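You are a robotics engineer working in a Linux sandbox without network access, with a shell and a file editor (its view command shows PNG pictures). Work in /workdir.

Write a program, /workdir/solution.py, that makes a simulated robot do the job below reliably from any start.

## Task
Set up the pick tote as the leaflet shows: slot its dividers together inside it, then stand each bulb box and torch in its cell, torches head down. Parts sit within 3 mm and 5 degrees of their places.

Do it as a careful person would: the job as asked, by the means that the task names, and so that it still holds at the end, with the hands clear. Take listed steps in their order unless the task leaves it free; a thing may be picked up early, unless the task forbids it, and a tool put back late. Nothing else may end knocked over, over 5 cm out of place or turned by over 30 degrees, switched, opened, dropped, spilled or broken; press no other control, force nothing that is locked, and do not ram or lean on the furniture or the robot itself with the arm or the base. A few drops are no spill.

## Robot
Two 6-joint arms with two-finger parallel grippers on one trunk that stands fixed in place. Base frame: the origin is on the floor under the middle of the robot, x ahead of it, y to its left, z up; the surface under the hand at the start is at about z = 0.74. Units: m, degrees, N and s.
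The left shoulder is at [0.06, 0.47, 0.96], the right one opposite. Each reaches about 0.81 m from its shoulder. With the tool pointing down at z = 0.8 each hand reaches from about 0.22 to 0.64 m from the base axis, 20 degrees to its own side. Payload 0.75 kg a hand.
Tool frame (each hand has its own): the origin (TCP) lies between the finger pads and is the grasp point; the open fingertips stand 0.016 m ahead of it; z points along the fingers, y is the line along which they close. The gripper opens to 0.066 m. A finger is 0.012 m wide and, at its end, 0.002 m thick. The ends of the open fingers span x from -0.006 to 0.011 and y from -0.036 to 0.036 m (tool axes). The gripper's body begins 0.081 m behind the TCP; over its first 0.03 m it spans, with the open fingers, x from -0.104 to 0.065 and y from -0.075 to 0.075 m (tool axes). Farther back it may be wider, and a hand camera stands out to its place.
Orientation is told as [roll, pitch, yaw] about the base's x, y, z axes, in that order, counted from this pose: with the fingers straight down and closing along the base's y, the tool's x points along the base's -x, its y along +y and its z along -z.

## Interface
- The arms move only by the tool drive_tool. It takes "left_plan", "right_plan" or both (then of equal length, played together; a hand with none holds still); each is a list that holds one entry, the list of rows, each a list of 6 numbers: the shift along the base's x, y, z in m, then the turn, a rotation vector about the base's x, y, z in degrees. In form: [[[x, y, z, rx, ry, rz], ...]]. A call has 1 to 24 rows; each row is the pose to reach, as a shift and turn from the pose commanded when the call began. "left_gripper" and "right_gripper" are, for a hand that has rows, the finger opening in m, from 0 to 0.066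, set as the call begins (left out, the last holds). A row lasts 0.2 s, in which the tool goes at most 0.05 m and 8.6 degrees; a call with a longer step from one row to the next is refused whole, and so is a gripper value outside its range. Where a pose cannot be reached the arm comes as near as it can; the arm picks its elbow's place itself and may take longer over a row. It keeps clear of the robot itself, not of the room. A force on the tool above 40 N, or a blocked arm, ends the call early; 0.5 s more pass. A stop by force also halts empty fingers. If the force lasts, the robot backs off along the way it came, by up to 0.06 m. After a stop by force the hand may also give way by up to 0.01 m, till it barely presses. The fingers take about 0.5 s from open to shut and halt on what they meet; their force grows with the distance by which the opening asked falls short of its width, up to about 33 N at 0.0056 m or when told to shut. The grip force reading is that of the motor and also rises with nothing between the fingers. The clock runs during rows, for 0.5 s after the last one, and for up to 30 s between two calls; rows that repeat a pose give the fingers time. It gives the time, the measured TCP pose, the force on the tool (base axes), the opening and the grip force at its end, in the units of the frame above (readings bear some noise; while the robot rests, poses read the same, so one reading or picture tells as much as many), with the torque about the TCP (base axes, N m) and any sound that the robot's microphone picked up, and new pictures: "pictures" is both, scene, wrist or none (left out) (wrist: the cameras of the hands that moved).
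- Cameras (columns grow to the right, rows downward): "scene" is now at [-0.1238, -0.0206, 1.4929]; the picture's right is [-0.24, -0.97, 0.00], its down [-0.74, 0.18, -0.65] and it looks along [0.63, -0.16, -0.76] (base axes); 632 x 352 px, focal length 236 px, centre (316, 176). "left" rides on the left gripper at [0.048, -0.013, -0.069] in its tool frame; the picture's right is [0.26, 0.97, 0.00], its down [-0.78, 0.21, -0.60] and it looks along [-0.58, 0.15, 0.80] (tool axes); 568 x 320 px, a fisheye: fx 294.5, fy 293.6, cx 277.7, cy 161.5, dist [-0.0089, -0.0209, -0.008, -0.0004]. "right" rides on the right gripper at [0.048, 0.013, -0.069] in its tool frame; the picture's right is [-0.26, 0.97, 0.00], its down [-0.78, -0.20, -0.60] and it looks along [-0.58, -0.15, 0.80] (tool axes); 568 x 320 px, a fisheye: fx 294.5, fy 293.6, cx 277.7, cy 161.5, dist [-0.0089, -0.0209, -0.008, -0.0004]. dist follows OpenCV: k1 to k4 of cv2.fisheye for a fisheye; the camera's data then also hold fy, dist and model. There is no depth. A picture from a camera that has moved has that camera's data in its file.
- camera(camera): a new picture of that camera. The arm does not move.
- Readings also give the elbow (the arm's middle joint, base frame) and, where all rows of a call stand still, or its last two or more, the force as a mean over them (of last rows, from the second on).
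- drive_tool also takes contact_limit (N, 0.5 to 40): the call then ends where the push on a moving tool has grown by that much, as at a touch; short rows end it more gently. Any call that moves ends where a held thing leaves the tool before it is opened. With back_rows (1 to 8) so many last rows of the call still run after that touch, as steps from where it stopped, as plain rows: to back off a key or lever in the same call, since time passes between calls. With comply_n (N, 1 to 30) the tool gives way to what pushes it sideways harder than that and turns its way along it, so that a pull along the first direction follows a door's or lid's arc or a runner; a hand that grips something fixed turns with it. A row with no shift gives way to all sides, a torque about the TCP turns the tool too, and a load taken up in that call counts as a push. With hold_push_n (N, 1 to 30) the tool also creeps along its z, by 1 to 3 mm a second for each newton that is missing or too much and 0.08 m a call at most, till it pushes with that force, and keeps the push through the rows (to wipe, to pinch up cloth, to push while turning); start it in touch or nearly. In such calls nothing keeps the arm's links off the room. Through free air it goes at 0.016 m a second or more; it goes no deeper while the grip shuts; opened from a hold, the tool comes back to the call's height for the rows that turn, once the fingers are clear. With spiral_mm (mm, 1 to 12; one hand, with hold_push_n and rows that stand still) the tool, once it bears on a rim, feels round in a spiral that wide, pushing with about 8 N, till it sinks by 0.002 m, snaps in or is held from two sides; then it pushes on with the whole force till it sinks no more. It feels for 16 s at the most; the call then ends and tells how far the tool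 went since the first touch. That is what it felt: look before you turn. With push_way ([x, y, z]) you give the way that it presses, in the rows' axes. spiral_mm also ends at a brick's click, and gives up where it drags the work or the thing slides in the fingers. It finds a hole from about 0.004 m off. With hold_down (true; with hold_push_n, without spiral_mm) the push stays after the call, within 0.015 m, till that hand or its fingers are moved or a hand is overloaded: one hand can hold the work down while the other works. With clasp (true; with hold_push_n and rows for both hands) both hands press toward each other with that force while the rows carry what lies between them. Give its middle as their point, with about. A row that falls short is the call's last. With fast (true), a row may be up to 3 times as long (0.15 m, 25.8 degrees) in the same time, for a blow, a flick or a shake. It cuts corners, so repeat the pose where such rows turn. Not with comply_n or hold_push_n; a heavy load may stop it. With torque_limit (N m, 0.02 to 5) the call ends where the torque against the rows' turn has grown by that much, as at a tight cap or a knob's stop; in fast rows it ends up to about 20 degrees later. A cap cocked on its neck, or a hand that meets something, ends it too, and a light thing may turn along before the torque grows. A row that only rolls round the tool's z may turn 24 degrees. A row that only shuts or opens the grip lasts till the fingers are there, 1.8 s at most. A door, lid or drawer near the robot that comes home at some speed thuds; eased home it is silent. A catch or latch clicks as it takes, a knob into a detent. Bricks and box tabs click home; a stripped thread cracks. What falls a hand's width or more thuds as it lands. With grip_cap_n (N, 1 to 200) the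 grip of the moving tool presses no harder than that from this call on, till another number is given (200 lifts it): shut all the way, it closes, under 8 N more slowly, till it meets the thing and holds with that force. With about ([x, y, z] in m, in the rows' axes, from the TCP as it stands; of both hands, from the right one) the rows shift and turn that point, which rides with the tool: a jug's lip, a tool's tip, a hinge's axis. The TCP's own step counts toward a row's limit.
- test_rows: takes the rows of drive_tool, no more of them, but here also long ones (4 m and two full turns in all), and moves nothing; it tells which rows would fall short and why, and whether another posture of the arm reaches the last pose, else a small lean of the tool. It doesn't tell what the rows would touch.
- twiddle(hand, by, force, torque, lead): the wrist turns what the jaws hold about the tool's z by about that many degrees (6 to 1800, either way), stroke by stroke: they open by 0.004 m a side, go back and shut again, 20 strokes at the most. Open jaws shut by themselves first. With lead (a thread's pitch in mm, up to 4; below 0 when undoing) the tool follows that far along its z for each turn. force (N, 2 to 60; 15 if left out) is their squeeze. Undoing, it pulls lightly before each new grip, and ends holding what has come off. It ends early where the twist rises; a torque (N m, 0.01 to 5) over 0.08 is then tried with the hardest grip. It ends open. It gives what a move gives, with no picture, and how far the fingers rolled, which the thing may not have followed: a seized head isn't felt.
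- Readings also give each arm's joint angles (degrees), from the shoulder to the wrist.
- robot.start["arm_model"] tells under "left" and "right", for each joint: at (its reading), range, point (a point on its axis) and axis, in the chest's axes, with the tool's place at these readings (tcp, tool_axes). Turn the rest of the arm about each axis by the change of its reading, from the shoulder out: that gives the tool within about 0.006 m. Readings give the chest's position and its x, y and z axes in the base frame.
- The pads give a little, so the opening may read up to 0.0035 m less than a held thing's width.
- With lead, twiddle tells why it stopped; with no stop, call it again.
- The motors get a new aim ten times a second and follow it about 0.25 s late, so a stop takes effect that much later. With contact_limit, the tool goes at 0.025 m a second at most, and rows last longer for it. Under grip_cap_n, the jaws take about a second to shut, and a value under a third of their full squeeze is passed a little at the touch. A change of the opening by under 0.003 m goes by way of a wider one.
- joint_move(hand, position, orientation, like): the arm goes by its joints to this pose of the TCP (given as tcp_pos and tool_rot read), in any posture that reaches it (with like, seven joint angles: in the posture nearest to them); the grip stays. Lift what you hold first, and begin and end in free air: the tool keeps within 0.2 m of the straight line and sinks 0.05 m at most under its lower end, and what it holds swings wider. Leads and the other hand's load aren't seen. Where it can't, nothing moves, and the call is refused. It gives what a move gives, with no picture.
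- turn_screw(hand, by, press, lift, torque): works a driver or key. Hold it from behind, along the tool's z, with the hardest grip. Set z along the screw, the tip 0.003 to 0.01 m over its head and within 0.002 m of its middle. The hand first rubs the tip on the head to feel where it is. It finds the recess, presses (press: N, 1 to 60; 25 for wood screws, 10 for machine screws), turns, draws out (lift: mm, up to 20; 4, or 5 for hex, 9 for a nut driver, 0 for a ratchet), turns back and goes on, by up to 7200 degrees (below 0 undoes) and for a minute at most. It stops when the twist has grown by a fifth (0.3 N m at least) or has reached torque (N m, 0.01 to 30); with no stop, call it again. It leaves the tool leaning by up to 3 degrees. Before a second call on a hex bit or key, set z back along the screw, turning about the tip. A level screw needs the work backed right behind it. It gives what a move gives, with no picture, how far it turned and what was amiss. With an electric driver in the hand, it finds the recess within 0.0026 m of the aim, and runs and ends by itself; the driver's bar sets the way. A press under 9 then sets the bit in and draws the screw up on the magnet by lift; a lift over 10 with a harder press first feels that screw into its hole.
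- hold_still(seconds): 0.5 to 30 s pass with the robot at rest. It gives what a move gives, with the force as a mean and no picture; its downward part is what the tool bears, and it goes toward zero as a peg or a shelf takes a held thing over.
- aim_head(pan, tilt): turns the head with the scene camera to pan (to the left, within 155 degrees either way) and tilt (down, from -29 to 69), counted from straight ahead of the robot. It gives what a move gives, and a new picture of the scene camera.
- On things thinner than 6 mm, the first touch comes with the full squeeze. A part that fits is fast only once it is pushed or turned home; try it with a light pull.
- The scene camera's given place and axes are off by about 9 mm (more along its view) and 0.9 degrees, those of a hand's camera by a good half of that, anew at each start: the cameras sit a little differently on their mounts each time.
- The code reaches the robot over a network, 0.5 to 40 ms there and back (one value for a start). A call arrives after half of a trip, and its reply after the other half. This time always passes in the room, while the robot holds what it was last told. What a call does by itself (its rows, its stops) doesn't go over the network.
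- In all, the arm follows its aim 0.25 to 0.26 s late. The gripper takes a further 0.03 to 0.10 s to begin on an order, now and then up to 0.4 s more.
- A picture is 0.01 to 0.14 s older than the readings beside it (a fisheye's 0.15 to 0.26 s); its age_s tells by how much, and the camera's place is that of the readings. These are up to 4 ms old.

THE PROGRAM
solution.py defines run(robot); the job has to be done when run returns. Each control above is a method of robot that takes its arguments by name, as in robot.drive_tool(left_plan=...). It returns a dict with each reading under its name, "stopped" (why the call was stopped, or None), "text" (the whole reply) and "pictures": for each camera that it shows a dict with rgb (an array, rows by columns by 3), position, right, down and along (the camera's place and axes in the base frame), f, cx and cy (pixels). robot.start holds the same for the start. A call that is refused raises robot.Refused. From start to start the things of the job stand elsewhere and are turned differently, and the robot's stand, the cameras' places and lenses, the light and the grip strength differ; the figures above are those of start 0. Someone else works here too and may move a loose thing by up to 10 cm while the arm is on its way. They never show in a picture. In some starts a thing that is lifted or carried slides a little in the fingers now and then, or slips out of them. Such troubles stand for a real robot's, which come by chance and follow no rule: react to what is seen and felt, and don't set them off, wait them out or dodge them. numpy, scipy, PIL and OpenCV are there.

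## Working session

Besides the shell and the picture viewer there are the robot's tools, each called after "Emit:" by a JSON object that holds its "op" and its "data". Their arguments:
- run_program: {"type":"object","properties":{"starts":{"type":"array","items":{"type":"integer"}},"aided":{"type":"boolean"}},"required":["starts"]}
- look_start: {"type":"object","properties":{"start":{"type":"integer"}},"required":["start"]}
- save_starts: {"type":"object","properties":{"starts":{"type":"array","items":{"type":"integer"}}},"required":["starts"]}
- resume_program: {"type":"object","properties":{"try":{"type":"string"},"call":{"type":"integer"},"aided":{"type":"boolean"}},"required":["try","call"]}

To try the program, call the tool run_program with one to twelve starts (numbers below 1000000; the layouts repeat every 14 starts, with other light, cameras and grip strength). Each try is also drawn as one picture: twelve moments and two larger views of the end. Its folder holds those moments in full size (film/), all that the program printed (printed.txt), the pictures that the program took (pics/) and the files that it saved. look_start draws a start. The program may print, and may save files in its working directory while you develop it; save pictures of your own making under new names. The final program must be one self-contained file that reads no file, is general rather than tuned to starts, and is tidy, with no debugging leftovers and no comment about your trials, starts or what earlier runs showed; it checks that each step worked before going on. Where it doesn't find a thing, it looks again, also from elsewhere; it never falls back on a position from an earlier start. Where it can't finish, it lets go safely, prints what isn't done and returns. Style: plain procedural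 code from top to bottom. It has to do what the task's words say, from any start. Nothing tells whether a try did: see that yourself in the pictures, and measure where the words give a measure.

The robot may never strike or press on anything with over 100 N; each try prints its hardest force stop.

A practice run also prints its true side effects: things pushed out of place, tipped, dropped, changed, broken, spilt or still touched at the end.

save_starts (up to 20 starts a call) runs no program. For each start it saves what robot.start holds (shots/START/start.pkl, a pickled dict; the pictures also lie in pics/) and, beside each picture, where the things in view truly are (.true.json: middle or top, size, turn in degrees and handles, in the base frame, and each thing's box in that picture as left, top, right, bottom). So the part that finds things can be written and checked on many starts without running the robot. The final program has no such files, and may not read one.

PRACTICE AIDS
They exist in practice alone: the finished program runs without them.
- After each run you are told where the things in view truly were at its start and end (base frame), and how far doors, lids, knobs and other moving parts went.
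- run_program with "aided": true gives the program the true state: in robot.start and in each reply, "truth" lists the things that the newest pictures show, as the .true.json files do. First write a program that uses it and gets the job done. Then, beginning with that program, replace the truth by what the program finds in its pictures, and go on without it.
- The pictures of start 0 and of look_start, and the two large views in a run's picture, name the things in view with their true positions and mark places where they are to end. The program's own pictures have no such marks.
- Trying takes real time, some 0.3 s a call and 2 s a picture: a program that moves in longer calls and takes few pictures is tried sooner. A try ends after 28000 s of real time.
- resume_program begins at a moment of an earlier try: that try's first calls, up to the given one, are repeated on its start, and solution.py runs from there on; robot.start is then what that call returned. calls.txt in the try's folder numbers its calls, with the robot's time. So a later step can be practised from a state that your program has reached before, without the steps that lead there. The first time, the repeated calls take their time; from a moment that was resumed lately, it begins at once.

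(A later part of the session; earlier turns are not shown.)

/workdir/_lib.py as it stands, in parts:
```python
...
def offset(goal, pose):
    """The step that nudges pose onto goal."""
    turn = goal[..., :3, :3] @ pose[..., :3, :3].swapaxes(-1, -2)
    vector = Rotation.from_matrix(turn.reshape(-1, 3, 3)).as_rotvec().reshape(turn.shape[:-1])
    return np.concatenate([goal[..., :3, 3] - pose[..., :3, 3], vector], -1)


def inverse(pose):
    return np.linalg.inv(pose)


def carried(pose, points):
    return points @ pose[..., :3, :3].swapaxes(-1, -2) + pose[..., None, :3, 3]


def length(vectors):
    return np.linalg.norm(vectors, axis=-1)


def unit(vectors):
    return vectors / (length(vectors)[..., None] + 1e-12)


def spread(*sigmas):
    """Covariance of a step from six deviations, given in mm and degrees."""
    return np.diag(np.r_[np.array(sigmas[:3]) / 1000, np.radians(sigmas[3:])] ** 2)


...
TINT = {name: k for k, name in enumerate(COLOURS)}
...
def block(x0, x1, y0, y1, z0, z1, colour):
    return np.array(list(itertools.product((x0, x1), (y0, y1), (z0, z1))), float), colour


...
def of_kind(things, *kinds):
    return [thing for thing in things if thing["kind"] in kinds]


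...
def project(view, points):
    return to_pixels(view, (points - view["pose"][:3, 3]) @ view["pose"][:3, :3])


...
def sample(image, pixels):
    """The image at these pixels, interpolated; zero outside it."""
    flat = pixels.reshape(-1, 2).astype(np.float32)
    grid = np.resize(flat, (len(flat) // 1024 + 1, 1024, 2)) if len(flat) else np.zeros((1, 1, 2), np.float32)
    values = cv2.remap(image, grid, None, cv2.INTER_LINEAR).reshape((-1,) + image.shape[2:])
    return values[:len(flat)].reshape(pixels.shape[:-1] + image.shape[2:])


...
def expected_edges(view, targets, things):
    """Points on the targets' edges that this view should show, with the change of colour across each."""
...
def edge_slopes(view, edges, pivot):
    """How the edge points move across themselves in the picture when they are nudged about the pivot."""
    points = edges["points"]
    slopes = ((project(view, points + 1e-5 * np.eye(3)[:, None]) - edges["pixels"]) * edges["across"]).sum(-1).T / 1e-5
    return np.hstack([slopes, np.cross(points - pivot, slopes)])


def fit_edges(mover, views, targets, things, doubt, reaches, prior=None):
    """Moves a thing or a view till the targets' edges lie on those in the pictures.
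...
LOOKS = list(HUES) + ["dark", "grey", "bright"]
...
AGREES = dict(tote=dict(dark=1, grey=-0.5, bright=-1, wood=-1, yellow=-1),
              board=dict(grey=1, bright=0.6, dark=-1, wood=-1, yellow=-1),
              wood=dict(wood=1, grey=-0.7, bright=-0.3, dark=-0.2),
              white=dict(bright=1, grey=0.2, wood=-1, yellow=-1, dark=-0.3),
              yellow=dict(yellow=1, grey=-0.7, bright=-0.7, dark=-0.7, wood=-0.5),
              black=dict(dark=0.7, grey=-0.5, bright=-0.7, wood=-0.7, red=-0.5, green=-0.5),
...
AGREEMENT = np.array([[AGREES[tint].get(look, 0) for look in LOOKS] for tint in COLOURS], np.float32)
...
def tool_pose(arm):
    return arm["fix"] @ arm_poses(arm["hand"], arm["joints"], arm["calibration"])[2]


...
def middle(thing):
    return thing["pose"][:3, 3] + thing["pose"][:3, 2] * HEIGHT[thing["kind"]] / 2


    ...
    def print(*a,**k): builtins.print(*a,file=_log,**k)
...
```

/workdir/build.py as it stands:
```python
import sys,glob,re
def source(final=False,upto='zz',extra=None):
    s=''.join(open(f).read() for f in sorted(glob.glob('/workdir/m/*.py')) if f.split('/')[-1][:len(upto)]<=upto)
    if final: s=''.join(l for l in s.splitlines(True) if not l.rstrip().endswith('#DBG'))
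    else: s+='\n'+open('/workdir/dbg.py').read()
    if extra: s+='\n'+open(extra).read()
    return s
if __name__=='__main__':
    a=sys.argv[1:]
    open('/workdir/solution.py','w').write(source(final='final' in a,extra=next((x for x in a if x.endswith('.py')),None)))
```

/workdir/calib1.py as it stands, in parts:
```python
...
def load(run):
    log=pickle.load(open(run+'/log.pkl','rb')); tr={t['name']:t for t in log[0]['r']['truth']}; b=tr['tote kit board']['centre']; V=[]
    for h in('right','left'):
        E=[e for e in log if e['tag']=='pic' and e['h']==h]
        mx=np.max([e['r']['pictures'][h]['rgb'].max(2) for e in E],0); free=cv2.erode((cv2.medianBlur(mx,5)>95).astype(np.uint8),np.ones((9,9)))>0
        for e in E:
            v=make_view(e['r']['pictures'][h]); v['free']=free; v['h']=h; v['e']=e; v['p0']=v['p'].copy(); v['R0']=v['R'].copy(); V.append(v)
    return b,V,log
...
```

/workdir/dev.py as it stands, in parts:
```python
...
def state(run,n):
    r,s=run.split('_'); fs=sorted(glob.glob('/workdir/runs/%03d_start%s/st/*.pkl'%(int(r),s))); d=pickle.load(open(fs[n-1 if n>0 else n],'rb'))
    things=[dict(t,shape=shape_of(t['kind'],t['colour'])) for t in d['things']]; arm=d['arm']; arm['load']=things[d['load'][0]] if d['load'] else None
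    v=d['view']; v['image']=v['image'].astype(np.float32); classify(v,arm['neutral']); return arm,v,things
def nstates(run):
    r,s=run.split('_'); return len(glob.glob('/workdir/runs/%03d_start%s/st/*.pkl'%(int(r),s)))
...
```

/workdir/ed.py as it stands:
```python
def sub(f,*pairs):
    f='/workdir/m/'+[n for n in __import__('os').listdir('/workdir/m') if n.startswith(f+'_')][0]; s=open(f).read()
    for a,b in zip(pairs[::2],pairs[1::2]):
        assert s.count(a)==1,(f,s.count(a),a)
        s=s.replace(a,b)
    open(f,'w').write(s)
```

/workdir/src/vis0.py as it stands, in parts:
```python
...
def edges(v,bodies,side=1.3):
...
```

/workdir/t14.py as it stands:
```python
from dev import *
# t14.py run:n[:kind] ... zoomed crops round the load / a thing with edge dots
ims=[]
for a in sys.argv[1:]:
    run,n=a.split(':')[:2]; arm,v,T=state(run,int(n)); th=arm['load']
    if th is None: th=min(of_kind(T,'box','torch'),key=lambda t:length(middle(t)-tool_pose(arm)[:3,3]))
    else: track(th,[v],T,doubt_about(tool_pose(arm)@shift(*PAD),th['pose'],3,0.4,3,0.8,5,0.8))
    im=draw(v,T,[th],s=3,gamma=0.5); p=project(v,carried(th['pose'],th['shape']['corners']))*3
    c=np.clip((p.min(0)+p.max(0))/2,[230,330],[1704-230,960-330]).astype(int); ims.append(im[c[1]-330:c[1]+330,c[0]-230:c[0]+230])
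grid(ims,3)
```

```bash
cd /workdir && sed -n 822,938p runs/015_start13/dbg.txt | grep -v "anchor\|tote " | cut -c1-130 | head -120
```

```text
PLAN red torch [ 0.63 -0.37  0.74] lean 0 right cost 0.1 tilt 0
  look 127 right t=955 [ 11.  49.  38.   1.  95. 153.] w 0.0658
      track red 72/101 [ 1.9  0.7 -0.2  0.1 -0.9  0.5]
  look 128 right t=958 [ 11.  50.  42.   2.  90. 151.] w 0.0449
      track red 144/220 [ 0.8  0.2 -0.2  0.2 -0.7  0.6]
      settle 0.52 [-0.01  0.16 -0.19 -0.01  0.26  0.01]
      settle 0.89 [ 0.   -0.06  0.48 -0.01 -0.41  0.11]
   gripped 0.026 27.9 [ 0.6 -0.2  0.5 -0.1 -0.1  0.1]
  look 129 right t=971 [ 11.  49.  24.   2. 121. 150.] w 0.0260
      track red 50/91 [-0.8 -0.2 -1.5 -0.1  0.5 -0. ]
      track red 50/91 [-0.8 -0.2 -1.5 -0.1  0.5 -0. ]
      track red 28/99 [-7.8 -7.   4.2 -3.   3.7  0.4]
      track red 32/91 [-4.7 -3.2  1.9 -1.1  2.   0.1]
      track red 36/97 [-0.1  0.2  0.5  0.8 -0.8 -0.1]
      track red 17/96 [ 9.5  8.7 -5.   3.8 -4.5 -0.6]
      track red 29/104 [10.9 10.9 -1.7  5.5 -5.5 -0.8]
  look 130 right t=987 [ 38.  28.  58.   1.  96. -96.] w 0.0260
      track red 44/105 [-1.9  2.1 -1.6  1.   0.8 -0. ]
      track red 44/105 [-1.9  2.1 -1.6  1.   0.8 -0. ]
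      track red 37/103 [-1.6  2.   0.9  1.7  1.5 -0. ]
      track red 36/102 [-3.9  4.7 -1.7  2.3  1.9 -0. ]
      track red 24/95 [-11.   11.2   1.2   5.4   5.2  -0.1]
      track red 23/85 [-12.1  12.   -1.    6.3   6.3  -0.1]
      track red 63/99 [ 4.3 -6.7 -0.1 -3.6 -2.4  0.2]
      settle 0.87 [-0.2  -0.17  0.37  0.29 -0.35 -0.21]
  look 131 right t=992 [ 37.  30.  74.   6.  77. -99.] w 0.0260
      track red 52/100 [-0.8  0.9 -0.   0.5  0.4  0. ]
      track red 55/98 [-2.2  3.9 -0.6  1.9  1.   0.1]
      track red 60/110 [-2.7  4.2 -0.7  2.9  2.2  0.1]
      track red 52/122 [-1.5  0.6 -1.   1.1  1.5  0. ]
      track red 52/101 [ 0.1  0.   0.1  0.  -0.1  0. ]
      track red 31/103 [ 8.4 -8.5  1.2 -4.4 -4.4  0. ]
      track red 61/111 [-2.7  4.2 -0.7  2.9  2.2  0.1]
    steer [-2.1  4.  -0.1  1.7  1.1  0.2] 4.6
      settle 4.58 [ 0.7   0.03 -0.12 -2.04  0.2   1.45]
      settle 1.55 [-0.11 -0.    0.27 -0.08 -0.21 -0.06]
  look 132 right t=995 [ 37.  30.  74.   4.  77. -97.] w 0.0260
      track red 45/92 [-0.   0.2 -0.   0.1  0.   0. ]
      track red 45/92 [-0.   0.2 -0.   0.1  0.   0. ]
      track red 45/92 [-0.   0.2 -0.   0.1  0.   0. ]
      track red 45/92 [-0.   0.2 -0.   0.1  0.   0. ]
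      track red 48/102 [-4.6  4.7 -0.4  2.5  2.4  0. ]
      track red 44/105 [-4.7  4.9 -0.3  2.6  2.5  0. ]
      track red 45/92 [-0.   0.2 -0.   0.1  0.   0. ]
    steer [-0.2  1.6  1.3  0.2 -0.1 -0.1] 1.7
  look 133 right t=999 [ 37.  31.  76.   4.  75. -98.] w 0.0260
      track red 55/92 [ 0.2  0.   0.   0.  -0.1  0. ]
      track red 56/92 [ 0.2  0.   0.   0.  -0.1  0. ]
      track red 27/84 [-14.7  14.7   0.2   7.7   7.8   0.1]
      track red 28/95 [-13.9  14.3   1.8   6.9   6.7   0.1]
      track red 40/102 [ 3.8 -4.3  0.9 -2.2 -2.   0. ]
      track red 25/104 [-8.4  8.2  0.3  3.7  3.9  0. ]
      track red 40/102 [-13.   13.9   2.1   6.8   6.3  -0. ]
    lowered 0.04 [-0.4 -1.2 -1.2  0.  -0.   0.1] [0.7, 0.6, 0.9]
  look 134 right t=1003 [ 37.  34.  79.   4.  69. -98.] w 0.0260
      track red 48/91 [ 0.2  0.1  0.2  0.1 -0.1 -0. ]
      track red 48/91 [ 0.2  0.1  0.2  0.1 -0.1  0. ]
      track red 48/102 [-0.6  0.3 -1.4  1.2  1.4  0. ]
      track red 46/91 [ 0.2  0.1  0.2  0.1 -0.1 -0. ]
      track red 51/90 [ 2.4 -3.8  0.7 -1.9 -1.2  0. ]
      track red 48/91 [ 0.2  0.1  0.2  0.1 -0.1 -0. ]
      track red 37/99 [ 5.3 -6.2  1.3 -3.1 -2.6  0. ]
    lowered 0.0035 [ 1.9 -3.8  0.3 -2.  -1.1 -0. ] [0.6, -0.1, 2.4]
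      settle 4.28 [-0.89 -0.14  0.35  2.42 -0.44 -1.86]
      settle 0.72 [-0.06 -0.04  0.04  0.04 -0.14 -0.13]
  look 135 right t=1007 [ 36.  34.  79.   6.  69. -99.] w 0.0260
      track red 54/98 [-1.9  0.4 -0.   0.2  1.   0. ]
      track red 44/92 [-2.3  3.8 -0.3  2.   1.2  0. ]
      track red 35/97 [ 7.5 -6.3  2.  -3.  -3.6 -0. ]
      track red 46/96 [-0.4  0.2  0.2  0.2  0.3 -0. ]
      track red 54/98 [-1.9  0.4 -0.   0.2  1.   0. ]
      track red 44/92 [-2.3  3.8 -0.3  2.   1.2  0. ]
      track red 49/115 [-2.3  1.6 -2.5  1.7  2.1 -0. ]
    steer [-2.6  0.6 -0.3  0.1  1.1 -0.1] 2.7
      settle 2.70 [ 0.25 -0.52  0.85 -0.83 -1.18  0.42]
      settle 0.46 [ 0.06 -0.23  0.24 -0.08 -0.23 -0.01]
  look 136 right t=1010 [ 37.  33.  80.   5.  68. -99.] w 0.0260
      track red 51/94 [ 0.7 -1.   0.1 -0.5 -0.3 -0. ]
      track red 41/97 [-0.7  2.  -0.2  1.1  0.4  0. ]
      track red 31/104 [ 5.7 -5.3  1.4 -2.5 -2.8 -0. ]
      track red 34/115 [-6.2  6.4 -0.4  3.3  3.3  0.1]
      track red 48/110 [-1.3  3.6 -1.8  2.7  1.5  0.1]
      track red 29/97 [ 3.  -3.2  0.6 -1.6 -1.5 -0. ]
      track red 37/97 [-0.3  1.7 -0.4  0.8  0.1  0. ]
    steer [ 0.5 -1.2 -0.8 -0.6 -0.1 -0.1] 1.4
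    down [ 0.5  1.1  1.2 -0.  -0.2  0. ]
  look 137 right t=1017 [ 36.  29.  76.   5.  76. -99.] w 0.0449
      track red 41/85 [-0.2  3.4 -1.1  1.8  0.2  0.2]
      track red 44/105 [ 0.5  1.2  0.6 -1.7 -0.6 -0.4]
      track red 43/105 [ 0.7  1.2  1.1 -1.6 -0.6 -0.2]
      track red 39/84 [-0.3  3.4 -1.2  1.7  0.3  0.1]
      track red 45/114 [ 0.3  3.7 -0.8  2.5 -0.8  0. ]
      track red 54/116 [ 0.4  3.3  0.1  2.  -1.5  0.5]
      track red 37/102 [-0.6 -1.2 -1.4  0.7  1.  -0. ]
DONE None True misfit 0.73
```

```bash
cd /workdir && OMP_NUM_THREADS=1 python3 t14.py 15_13:129 15_13:130 15_13:133 15_13:135 15_13:137 15_13:128
```

```text
      track red 50/91 [-0.8 -0.2 -1.5 -0.1  0.5 -0. ]
      track red 50/91 [-0.8 -0.2 -1.5 -0.1  0.5 -0. ]
      track red 39/96 [ 3.1  2.4 -1.6  1.1 -1.5 -0.1]
      track red 31/104 [-3.8 -3.1  0.2 -1.6  2.   0.2]
      track red 42/93 [ 3.1  2.3 -1.5  1.1 -1.4 -0.1]
      track red 20/108 [10.1 10.1 -2.4  4.8 -4.9 -0.8]
      track red 53/109 [-0.8 -0.2 -1.4 -0.2  0.5  0. ]
      track red 44/105 [-1.9  2.1 -1.6  1.   0.8 -0. ]
      track red 44/105 [-1.9  2.1 -1.6  1.   0.8 -0. ]
      track red 15/89 [-13.5  12.9   1.    6.1   6.4  -0.1]
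      track red 60/98 [ 4.3 -6.7 -0.2 -3.6 -2.4  0.2]
      track red 53/95 [ 2.2 -2.5 -1.3 -1.5 -1.4  0. ]
      track red 32/101 [-1.4  1.8  1.4  1.4  1.3  0. ]
      track red 53/95 [ 2.2 -2.5 -1.3 -1.5 -1.4  0. ]
      track red 55/92 [ 0.2  0.   0.   0.  -0.1  0. ]
      track red 55/92 [ 0.2  0.   0.   0.  -0.1  0. ]
      track red 55/92 [ 0.2  0.   0.   0.  -0.1  0. ]
      track red 56/92 [ 0.2  0.   0.   0.  -0.1  0. ]
      track red 48/105 [-4.2  4.3 -0.2  2.3  2.3  0. ]
      track red 56/92 [ 0.2  0.   0.   0.  -0.1  0. ]
      track red 55/94 [-0.2  0.2 -1.1  0.3  0.3  0. ]
      track red 54/98 [-1.8  0.4 -0.   0.2  1.   0. ]
      track red 45/92 [-2.3  3.8 -0.3  2.   1.2  0. ]
      track red 44/92 [-2.3  3.8 -0.3  2.   1.2  0. ]
      track red 28/103 [ 4.8 -5.3  1.4 -2.5 -2.3  0. ]
      track red 36/106 [-6.3  7.5  0.3  3.6  3.   0.1]
      track red 17/88 [ 5.3 -4.9 -0.8 -2.1 -2.3 -0. ]
      track red 29/112 [ 4.2 -5.   1.3 -2.4 -2.   0. ]
```

View /workdir/view/a.png

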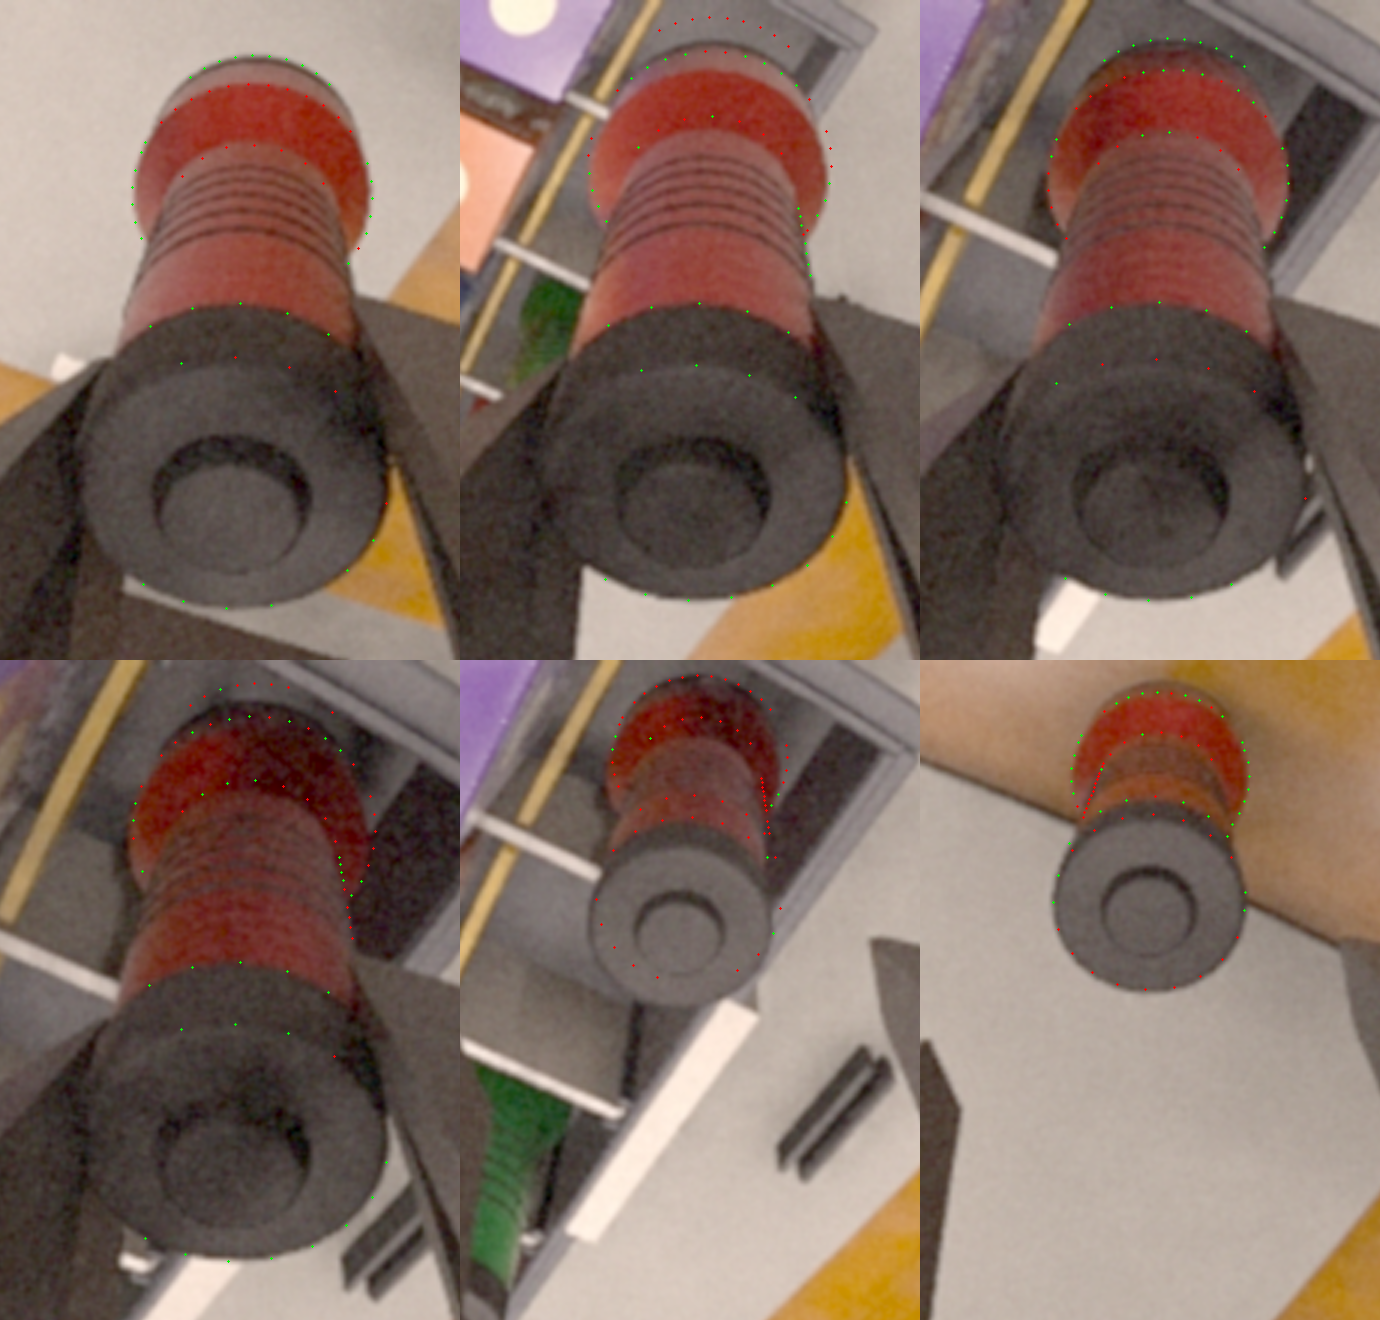

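```bash
cd /workdir && cp -r m m_015 && cat > e2.py <<'EOF'
from ed import sub
sub('b','''               paper=(215, 215, 210))''','''               paper=(215, 215, 210), red_sheen=(135, 60, 60), green_sheen=(55, 100, 62))''',
'''def drum(z0, r0, z1, r1, colour, x=0.0, y=0.0):
    angles = np.arange(20) * np.pi / 10''','''def drum(z0, r0, z1, r1, colour, x=0.0, y=0.0):
    angles = np.radians(np.arange(0, 360, 15))''',
'''def make_shape(parts, edge_step=0.005, patches=200):
    """Planes for ray casting, points along the edges, and patches that cover the surface."""''',
'''def make_shape(parts, patches=200):
    """Planes for ray casting, short pieces of the edges, and patches that cover the surface."""''',
'''                count = int(length(b - a) / edge_step + 0.4) if face[i] < face[other] else 0
                edges += [np.r_[a + (b - a) * (n + 0.5) / count, unit(b - a), faces[face[i], :3], faces[face[other], :3]]
                          for n in range(count)]''',
'''                count = int(length(b - a) / 0.015) + 1 if face[i] < face[other] else 0
                edges += [np.r_[a + (b - a) * n / count, (b - a) / count, faces[face[i], :3], faces[face[other], :3]]
                          for n in range(count)]''',
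'make_shape(parts, 0.006, 700)','make_shape(parts, 700)',
'"tote")], 9, 9)','"tote")])',
'make_shape(parts, 0.008, 900)','make_shape(parts, 900)',
'"wood")], 9, 5000)','"wood")], 5000)',
'], 0.004, 240)','], 240)',
'"white")], 0.003, 100)','"white")], 100)',
'''    shape = make_shape([block(-0.021, 0.021, -0.021, 0.021, *layer) for layer in layers], 0.003, 280)''',
'''    parts = [block(-0.021, 0.021, -0.021, 0.021, *layer) for layer in layers]
    shape = make_shape(parts + [drum(0.094, 0.0083, 0.09505, 0.0083, "white")], 280)''',
'''    return make_shape([drum(0, 0.0206, 0.008, 0.0206, "black"), drum(0.008, 0.0201, 0.029, 0.0201, colour),
                       drum(0.029, 0.0201, 0.042, 0.0131, colour), drum(0.042, 0.0131, 0.1, 0.0131, colour),
                       drum(0.1, 0.0136, 0.11, 0.0136, "black")], 0.003, 280)''',
'''    """A torch on its head. The straight parts of its shiny body mirror what is round them."""
    sheen = colour + "_sheen"
    return make_shape([drum(0, 0.0206, 0.008, 0.0206, "black"), drum(0.008, 0.0201, 0.029, 0.0201, sheen),
                       drum(0.029, 0.0201, 0.042, 0.0131, colour), drum(0.042, 0.0131, 0.1, 0.0131, sheen),
                       drum(0.1, 0.0136, 0.11, 0.0136, "black"), drum(0.11, 0.0067, 0.113, 0.0067, "black")], 280)''',
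'"paper")], 0.01, 900)','"paper")], 900)',
'-0.057)], 0.006, 400)','-0.057)], 400)')
sub('g','FINGER[:2]), 0.001)','FINGER[:2]))','0.2, 0.3, "white")], 9)','0.2, 0.3, "white")])')
sub('d','''    pixels = project(view, edges[:, 0])
    along = project(view, edges[:, 0] + 1e-4 * edges[:, 1]) - pixels
    keep = (sample(view["clear"], pixels) > 0) & (length(along) > 0.008)
    points, pixels, along = edges[keep, 0], pixels[keep], unit(along[keep])
''','''    ends = project(view, np.stack([edges[:, 0], edges[:, 0] + edges[:, 1]]))
    spans = length(ends[1] - ends[0]) * sample(view["clear"], np.linspace(*ends, 5)).any(0)
    marks = np.arange(1.0, spans.sum(), np.clip(spans.sum() / 600, 2.5, 7))
    piece = np.searchsorted(np.cumsum(spans), marks)
    points = edges[piece, 0] + edges[piece, 1] * ((np.cumsum(spans)[piece] - marks) / spans[piece])[:, None]
    pixels = project(view, points)
    keep = sample(view["clear"], pixels) > 0
    points, pixels, along = points[keep], pixels[keep], unit(project(view, points + 0.01 * edges[piece, 1]) - pixels)[keep]
''',
'''def find_edges(view, edges, reach):
    """For each expected edge point, how many pixels across it the edge lies, and how sure that is."""
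    steps = np.arange(-reach - 1.0, reach + 2)
''','''def edge_profiles(view, edges, reach):
    """Pixel by pixel across each expected edge point: how far off an edge of the right colours lies, and how strong it is."""
    steps = np.arange(-reach - 2.0, reach + 3)
''',
'''    steps, strength = steps[2:-2], strength[:, 1:-1]
    peak = (slope[:, 1:-1] >= slope[:, :-2]) & (slope[:, 1:-1] > slope[:, 2:]) & (strength > 0.07)
    score = peak * np.minimum(strength / (0.6 * edges["contrast"][:, None]), 1) * np.exp(-1.4 * (steps / reach) ** 2)
    rows, best = np.arange(len(score)), score.argmax(1)
    before, top, after = slope[rows, best], slope[rows, best + 1], slope[rows, best + 2]
    fine = np.clip(0.5 * (before - after) / np.minimum(before - 2 * top + after, -1e-6), -0.6, 0.6)
    return steps[best] + fine, peak.any(1) * np.clip(strength[rows, best] / 0.3, 0, 1)
''','''    before, top, after, strength = slope[:, :-2], slope[:, 1:-1], slope[:, 2:], strength[:, 1:-1]
    fine = np.clip(0.5 * (before - after) / np.minimum(before - 2 * top + after, -1e-6), -0.6, 0.6)
    return steps[2:-2] + fine, strength * (top >= before) * (top > after) * (strength > 0.07)


def find_edges(view, edges, reach):
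    """For each expected edge point, how many pixels across it the edge lies, and how sure that is."""
    offsets, strength = edge_profiles(view, edges, reach)
    score = np.minimum(strength / (0.6 * edges["contrast"][:, None]), 1) * np.exp(-1.4 * (offsets / (reach + 0.5)) ** 2)
    best = np.arange(len(score)), score.argmax(1)
    return offsets[best], np.minimum(strength[best] / 0.3, 1)
''',
'''AGREEMENT = np.array([[AGREES[tint].get(look, 0)''','''AGREEMENT = np.array([[AGREES[tint.split("_")[0]].get(look, 0)''')
sub('j','''    coloured = shape["point_tints"] == TINT[thing["colour"]]
''','''    coloured = AGREEMENT[shape["point_tints"], LOOKS.index(thing["colour"])] > 0
''')
EOF
python3 e2.py && OMP_NUM_THREADS=1 python3 t14.py 15_13:129 15_13:130 15_13:133 15_13:135 15_13:100 15_13:82 | tail -30 | awk '{printf "%s ", $3} END {print ""}'
```

```text
232/281 226/285 220/275 141/281 194/282 
```

View /workdir/view/a.png

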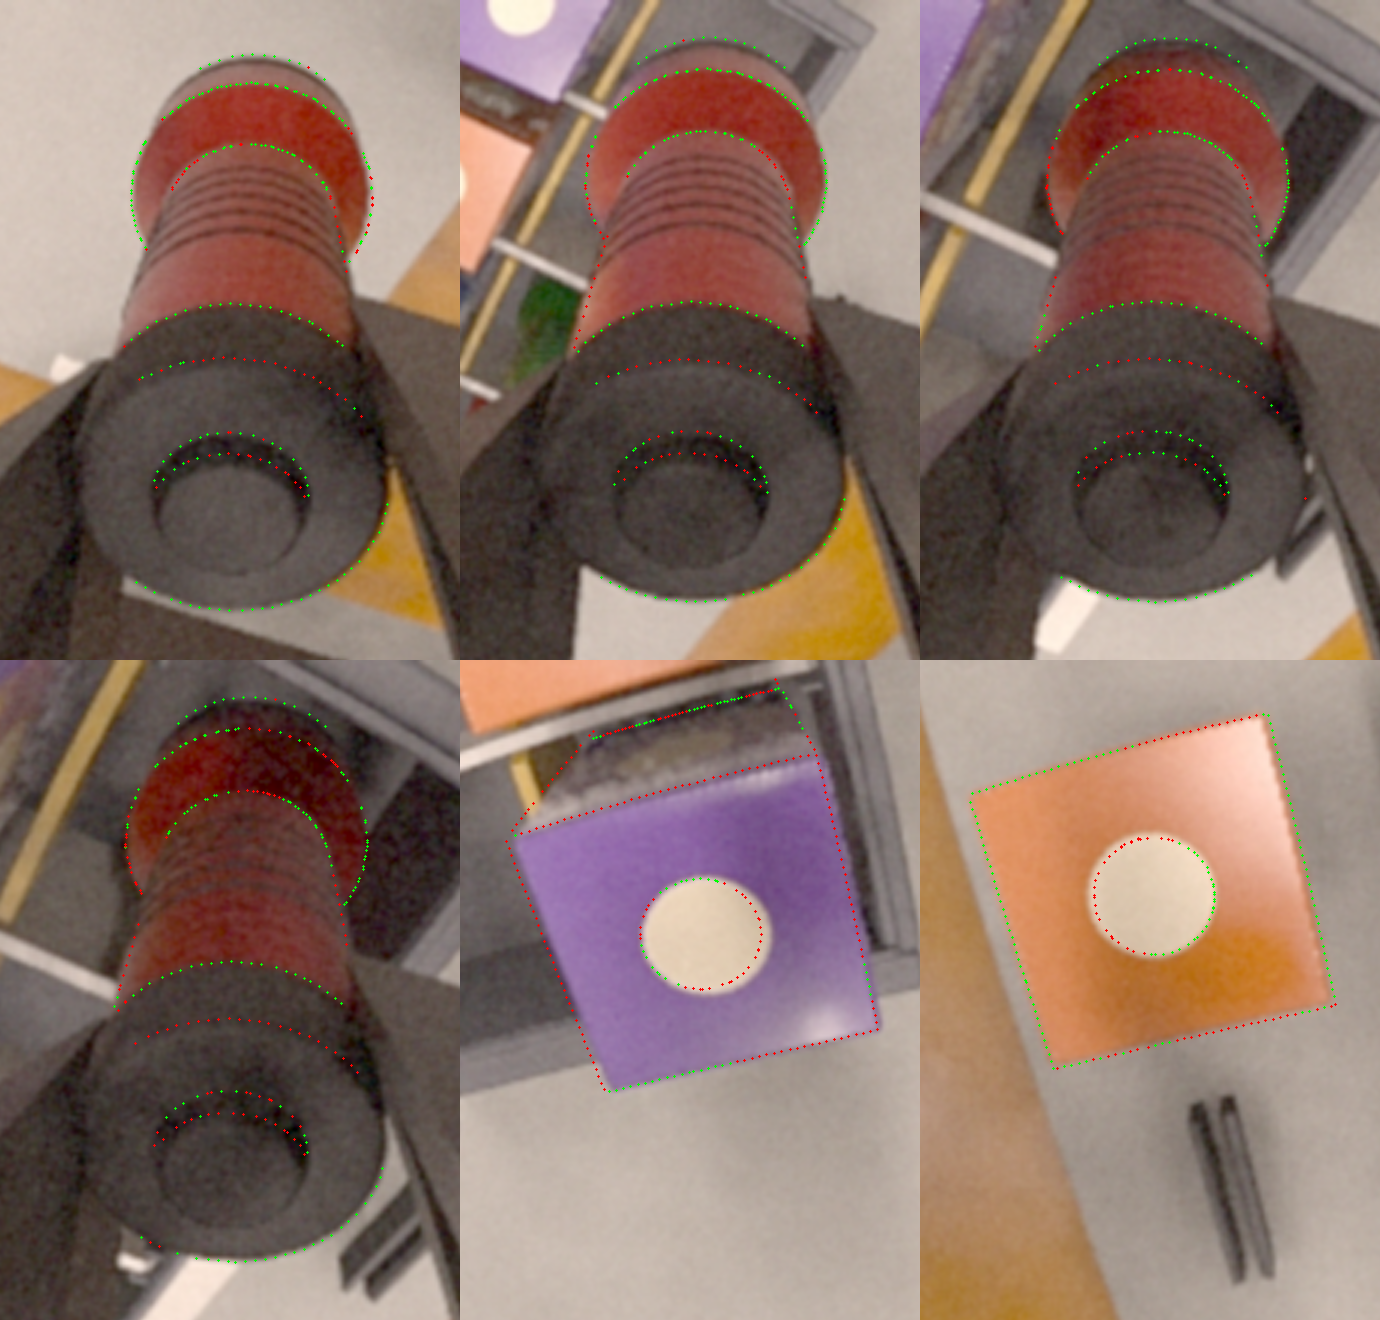

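```bash
cd /workdir && cat > t16.py <<'EOF'
from dev import *
L.print=lambda *a,**k:None
# fit ring dims of the torch / disc of the box
kind=sys.argv[1]
RINGS=dict(torch=[(0,20.6),(8,20.4),(29,20.1),(42,13.1),(100,13.6),(110,13.6),(110,6.7),(113,6.7)],box=[(95,8.3)])[kind]
RINGS=np.array(RINGS)/1000; n=len(RINGS); N=2*n+3
H=np.eye(N)*1/0.001**2; g=np.zeros(N); cnt=np.zeros(N); used=0
for run in ['15_0','15_1','15_5','15_12','15_13']:
    for k in range(1,nstates(run)+1,2):
        arm,v,T=state(run,k); c=of_kind(T,kind)
        th=min(c,key=lambda t:length(middle(t)-tool_pose(arm)[:3,3]))
        if length(middle(th)-tool_pose(arm)[:3,3])>0.11 or th['placed'] or (arm['load'] is not None and arm['load'] is not th): continue
        prior=th['pose']; D=spread(1.5,1.5,1.5,1.5,1.5,1.5)
        a,e,_=fit_edges(th,[v],[th],T,D,(6,4,3,2),prior)
        if a<0.5*e or e<60: continue
        E=expected_edges(v,[th],T); off,sure=find_edges(v,E,3); J=edge_slopes(v,E,th['pose'][:3,3])
        loc=carried(inverse(th['pose']),E['points']); r=length(loc[:,:2]); R=th['pose'][:3,:3]
        rad=np.c_[loc[:,:2]/r[:,None],0*r]@R.T; dz=J[:,:3]@R[:,2]; dr=(J[:,:3]*rad).sum(1)
        P=np.zeros((len(r),N)); d=np.hypot(loc[:,2:3]-RINGS[:,0],r[:,None]-RINGS[:,1]); ring=d.argmin(1); on=d.min(1)<0.0006
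        i=np.nonzero(on)[0]; P[i,2*ring[i]]=dz[i]; P[i,2*ring[i]+1]=dr[i]
        if kind=='box':
            i=np.nonzero(~on)[0]; nrm=(np.sign(loc)*(np.abs(loc)>0.0209)*[1,1,0])@R.T
            P[i,-1]=(J[i,:3]*nrm[i]).sum(1); P[i,-2]=dz[i]*(loc[i,2]>0.0949); P[i,-3]=dz[i]*(np.abs(loc[i,2]-0.021)<1e-4)
        else:
            i=np.nonzero(~on)[0]; P[i,-1]=dr[i]*(np.abs(r[i]-0.0131)<2e-4); P[i,-2]=dr[i]*(np.abs(r[i]-0.0136)<2e-4)
        w=sure/(1+(off/2.0)**2)/0.7**2; A=np.c_[J,P]; HH=(A.T*w)@A; gg=(A.T*w)@off
        HH[:6,:6]+=inverse(spread(.3,.3,.3,1,1,1)); gg[:6]+=inverse(spread(.3,.3,.3,1,1,1))@offset(prior,th['pose'])*(arm['load'] is None)
        S=HH[6:,:6]@inverse(HH[:6,:6]); H+=HH[6:,6:]-S@HH[:6,6:]; g+=gg[6:]-S@gg[:6]; cnt+=(P!=0).sum(0); used+=1
H[0,0]+=1e12*(kind=='torch'); 
x=np.linalg.solve(H,g)*1000
print(used); print(np.c_[RINGS*1000,x[:2*n].reshape(-1,2),cnt[:2*n:2]]); print(x[-3:],cnt[-3:])
EOF
(OMP_NUM_THREADS=1 python3 t16.py torch > /tmp/o1 &  sleep 3; OMP_NUM_THREADS=1 python3 t16.py box > /tmp/o2; wait); cat /tmp/o1 /tmp/o2; python3 - <<'EOF'
import json
for t in json.load(open('/workdir/shots/0/pics/000_scene.true.json'))['things']:
    if 'torch' in t['name'] or 'box' in t['name']: print(t)
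EOF
```

```text
94
[[   0.     20.6     0.     -0.18  784.  ]
 [   8.     20.4     0.41    0.1   103.  ]
 [  29.     20.1    -0.49   -0.09 7248.  ]
 [  42.     13.1     0.52    0.4  3819.  ]
 [ 100.     13.6     0.21    0.33 2219.  ]
 [ 110.     13.6    -0.11    0.   5461.  ]
 [ 110.      6.7     0.18    0.23 1725.  ]
 [ 113.      6.7    -0.03   -0.26 1615.  ]]
[0.   0.2  0.22] [   0.  180. 1268.]
103
[[  95.      8.3     0.93    0.39 6263.  ]]
[ 0.31  0.7  -0.21] [ 3652. 13778. 23470.]
{'name': 'candle bulb box', 'centre': [0.379, -0.261, 0.796], 'size': [0.042, 0.042, 0.095], 'yaw': 159.0, 'tilt': 0, 'foot_top_z': [0.749, 0.844], 'box': [337, 172, 351, 197]}
{'name': 'candle bulb box', 'centre': [0.32, 0.166, 0.796], 'size': [0.042, 0.042, 0.095], 'yaw': -107.0, 'tilt': 0, 'foot_top_z': [0.749, 0.844], 'box': [214, 209, 238, 235]}
{'name': 'oven bulb box', 'centre': [0.385, 0.263, 0.796], 'size': [0.042, 0.042, 0.095], 'yaw': -165.0, 'tilt': 0, 'foot_top_z': [0.749, 0.844], 'box': [184, 198, 210, 226]}
{'name': 'fridge bulb box', 'centre': [0.618, -0.317, 0.792], 'size': [0.042, 0.042, 0.095], 'yaw': -123.0, 'tilt': 19, 'foot_top_z': [0.74, 0.843], 'box': [332, 130, 346, 155]}
{'name': 'red pocket torch', 'centre': [0.491, -0.394, 0.805], 'size': [0.041, 0.041, 0.113], 'yaw': 166.0, 'tilt': 0, 'foot_top_z': [0.749, 0.862], 'box': [359, 145, 372, 169]}
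{'name': 'green pocket torch', 'centre': [0.455, -0.326, 0.805], 'size': [0.041, 0.041, 0.113], 'yaw': -179.0, 'tilt': 0, 'foot_top_z': [0.749, 0.862], 'box': [348, 154, 359, 179]}
{'name': 'green pocket torch', 'centre': [0.397, -0.579, 0.757], 'size': [0.041, 0.041, 0.113], 'yaw': 155.0, 'tilt': 95, 'foot_top_z': [0.73, 0.785], 'box': [400, 168, 428, 180]}
{'name': 'red pocket torch', 'centre': [0.569, -0.191, 0.805], 'size': [0.041, 0.041, 0.113], 'yaw': -176.0, 'tilt': 0, 'foot_top_z': [0.749, 0.862], 'box': [309, 140, 319, 160]}
```

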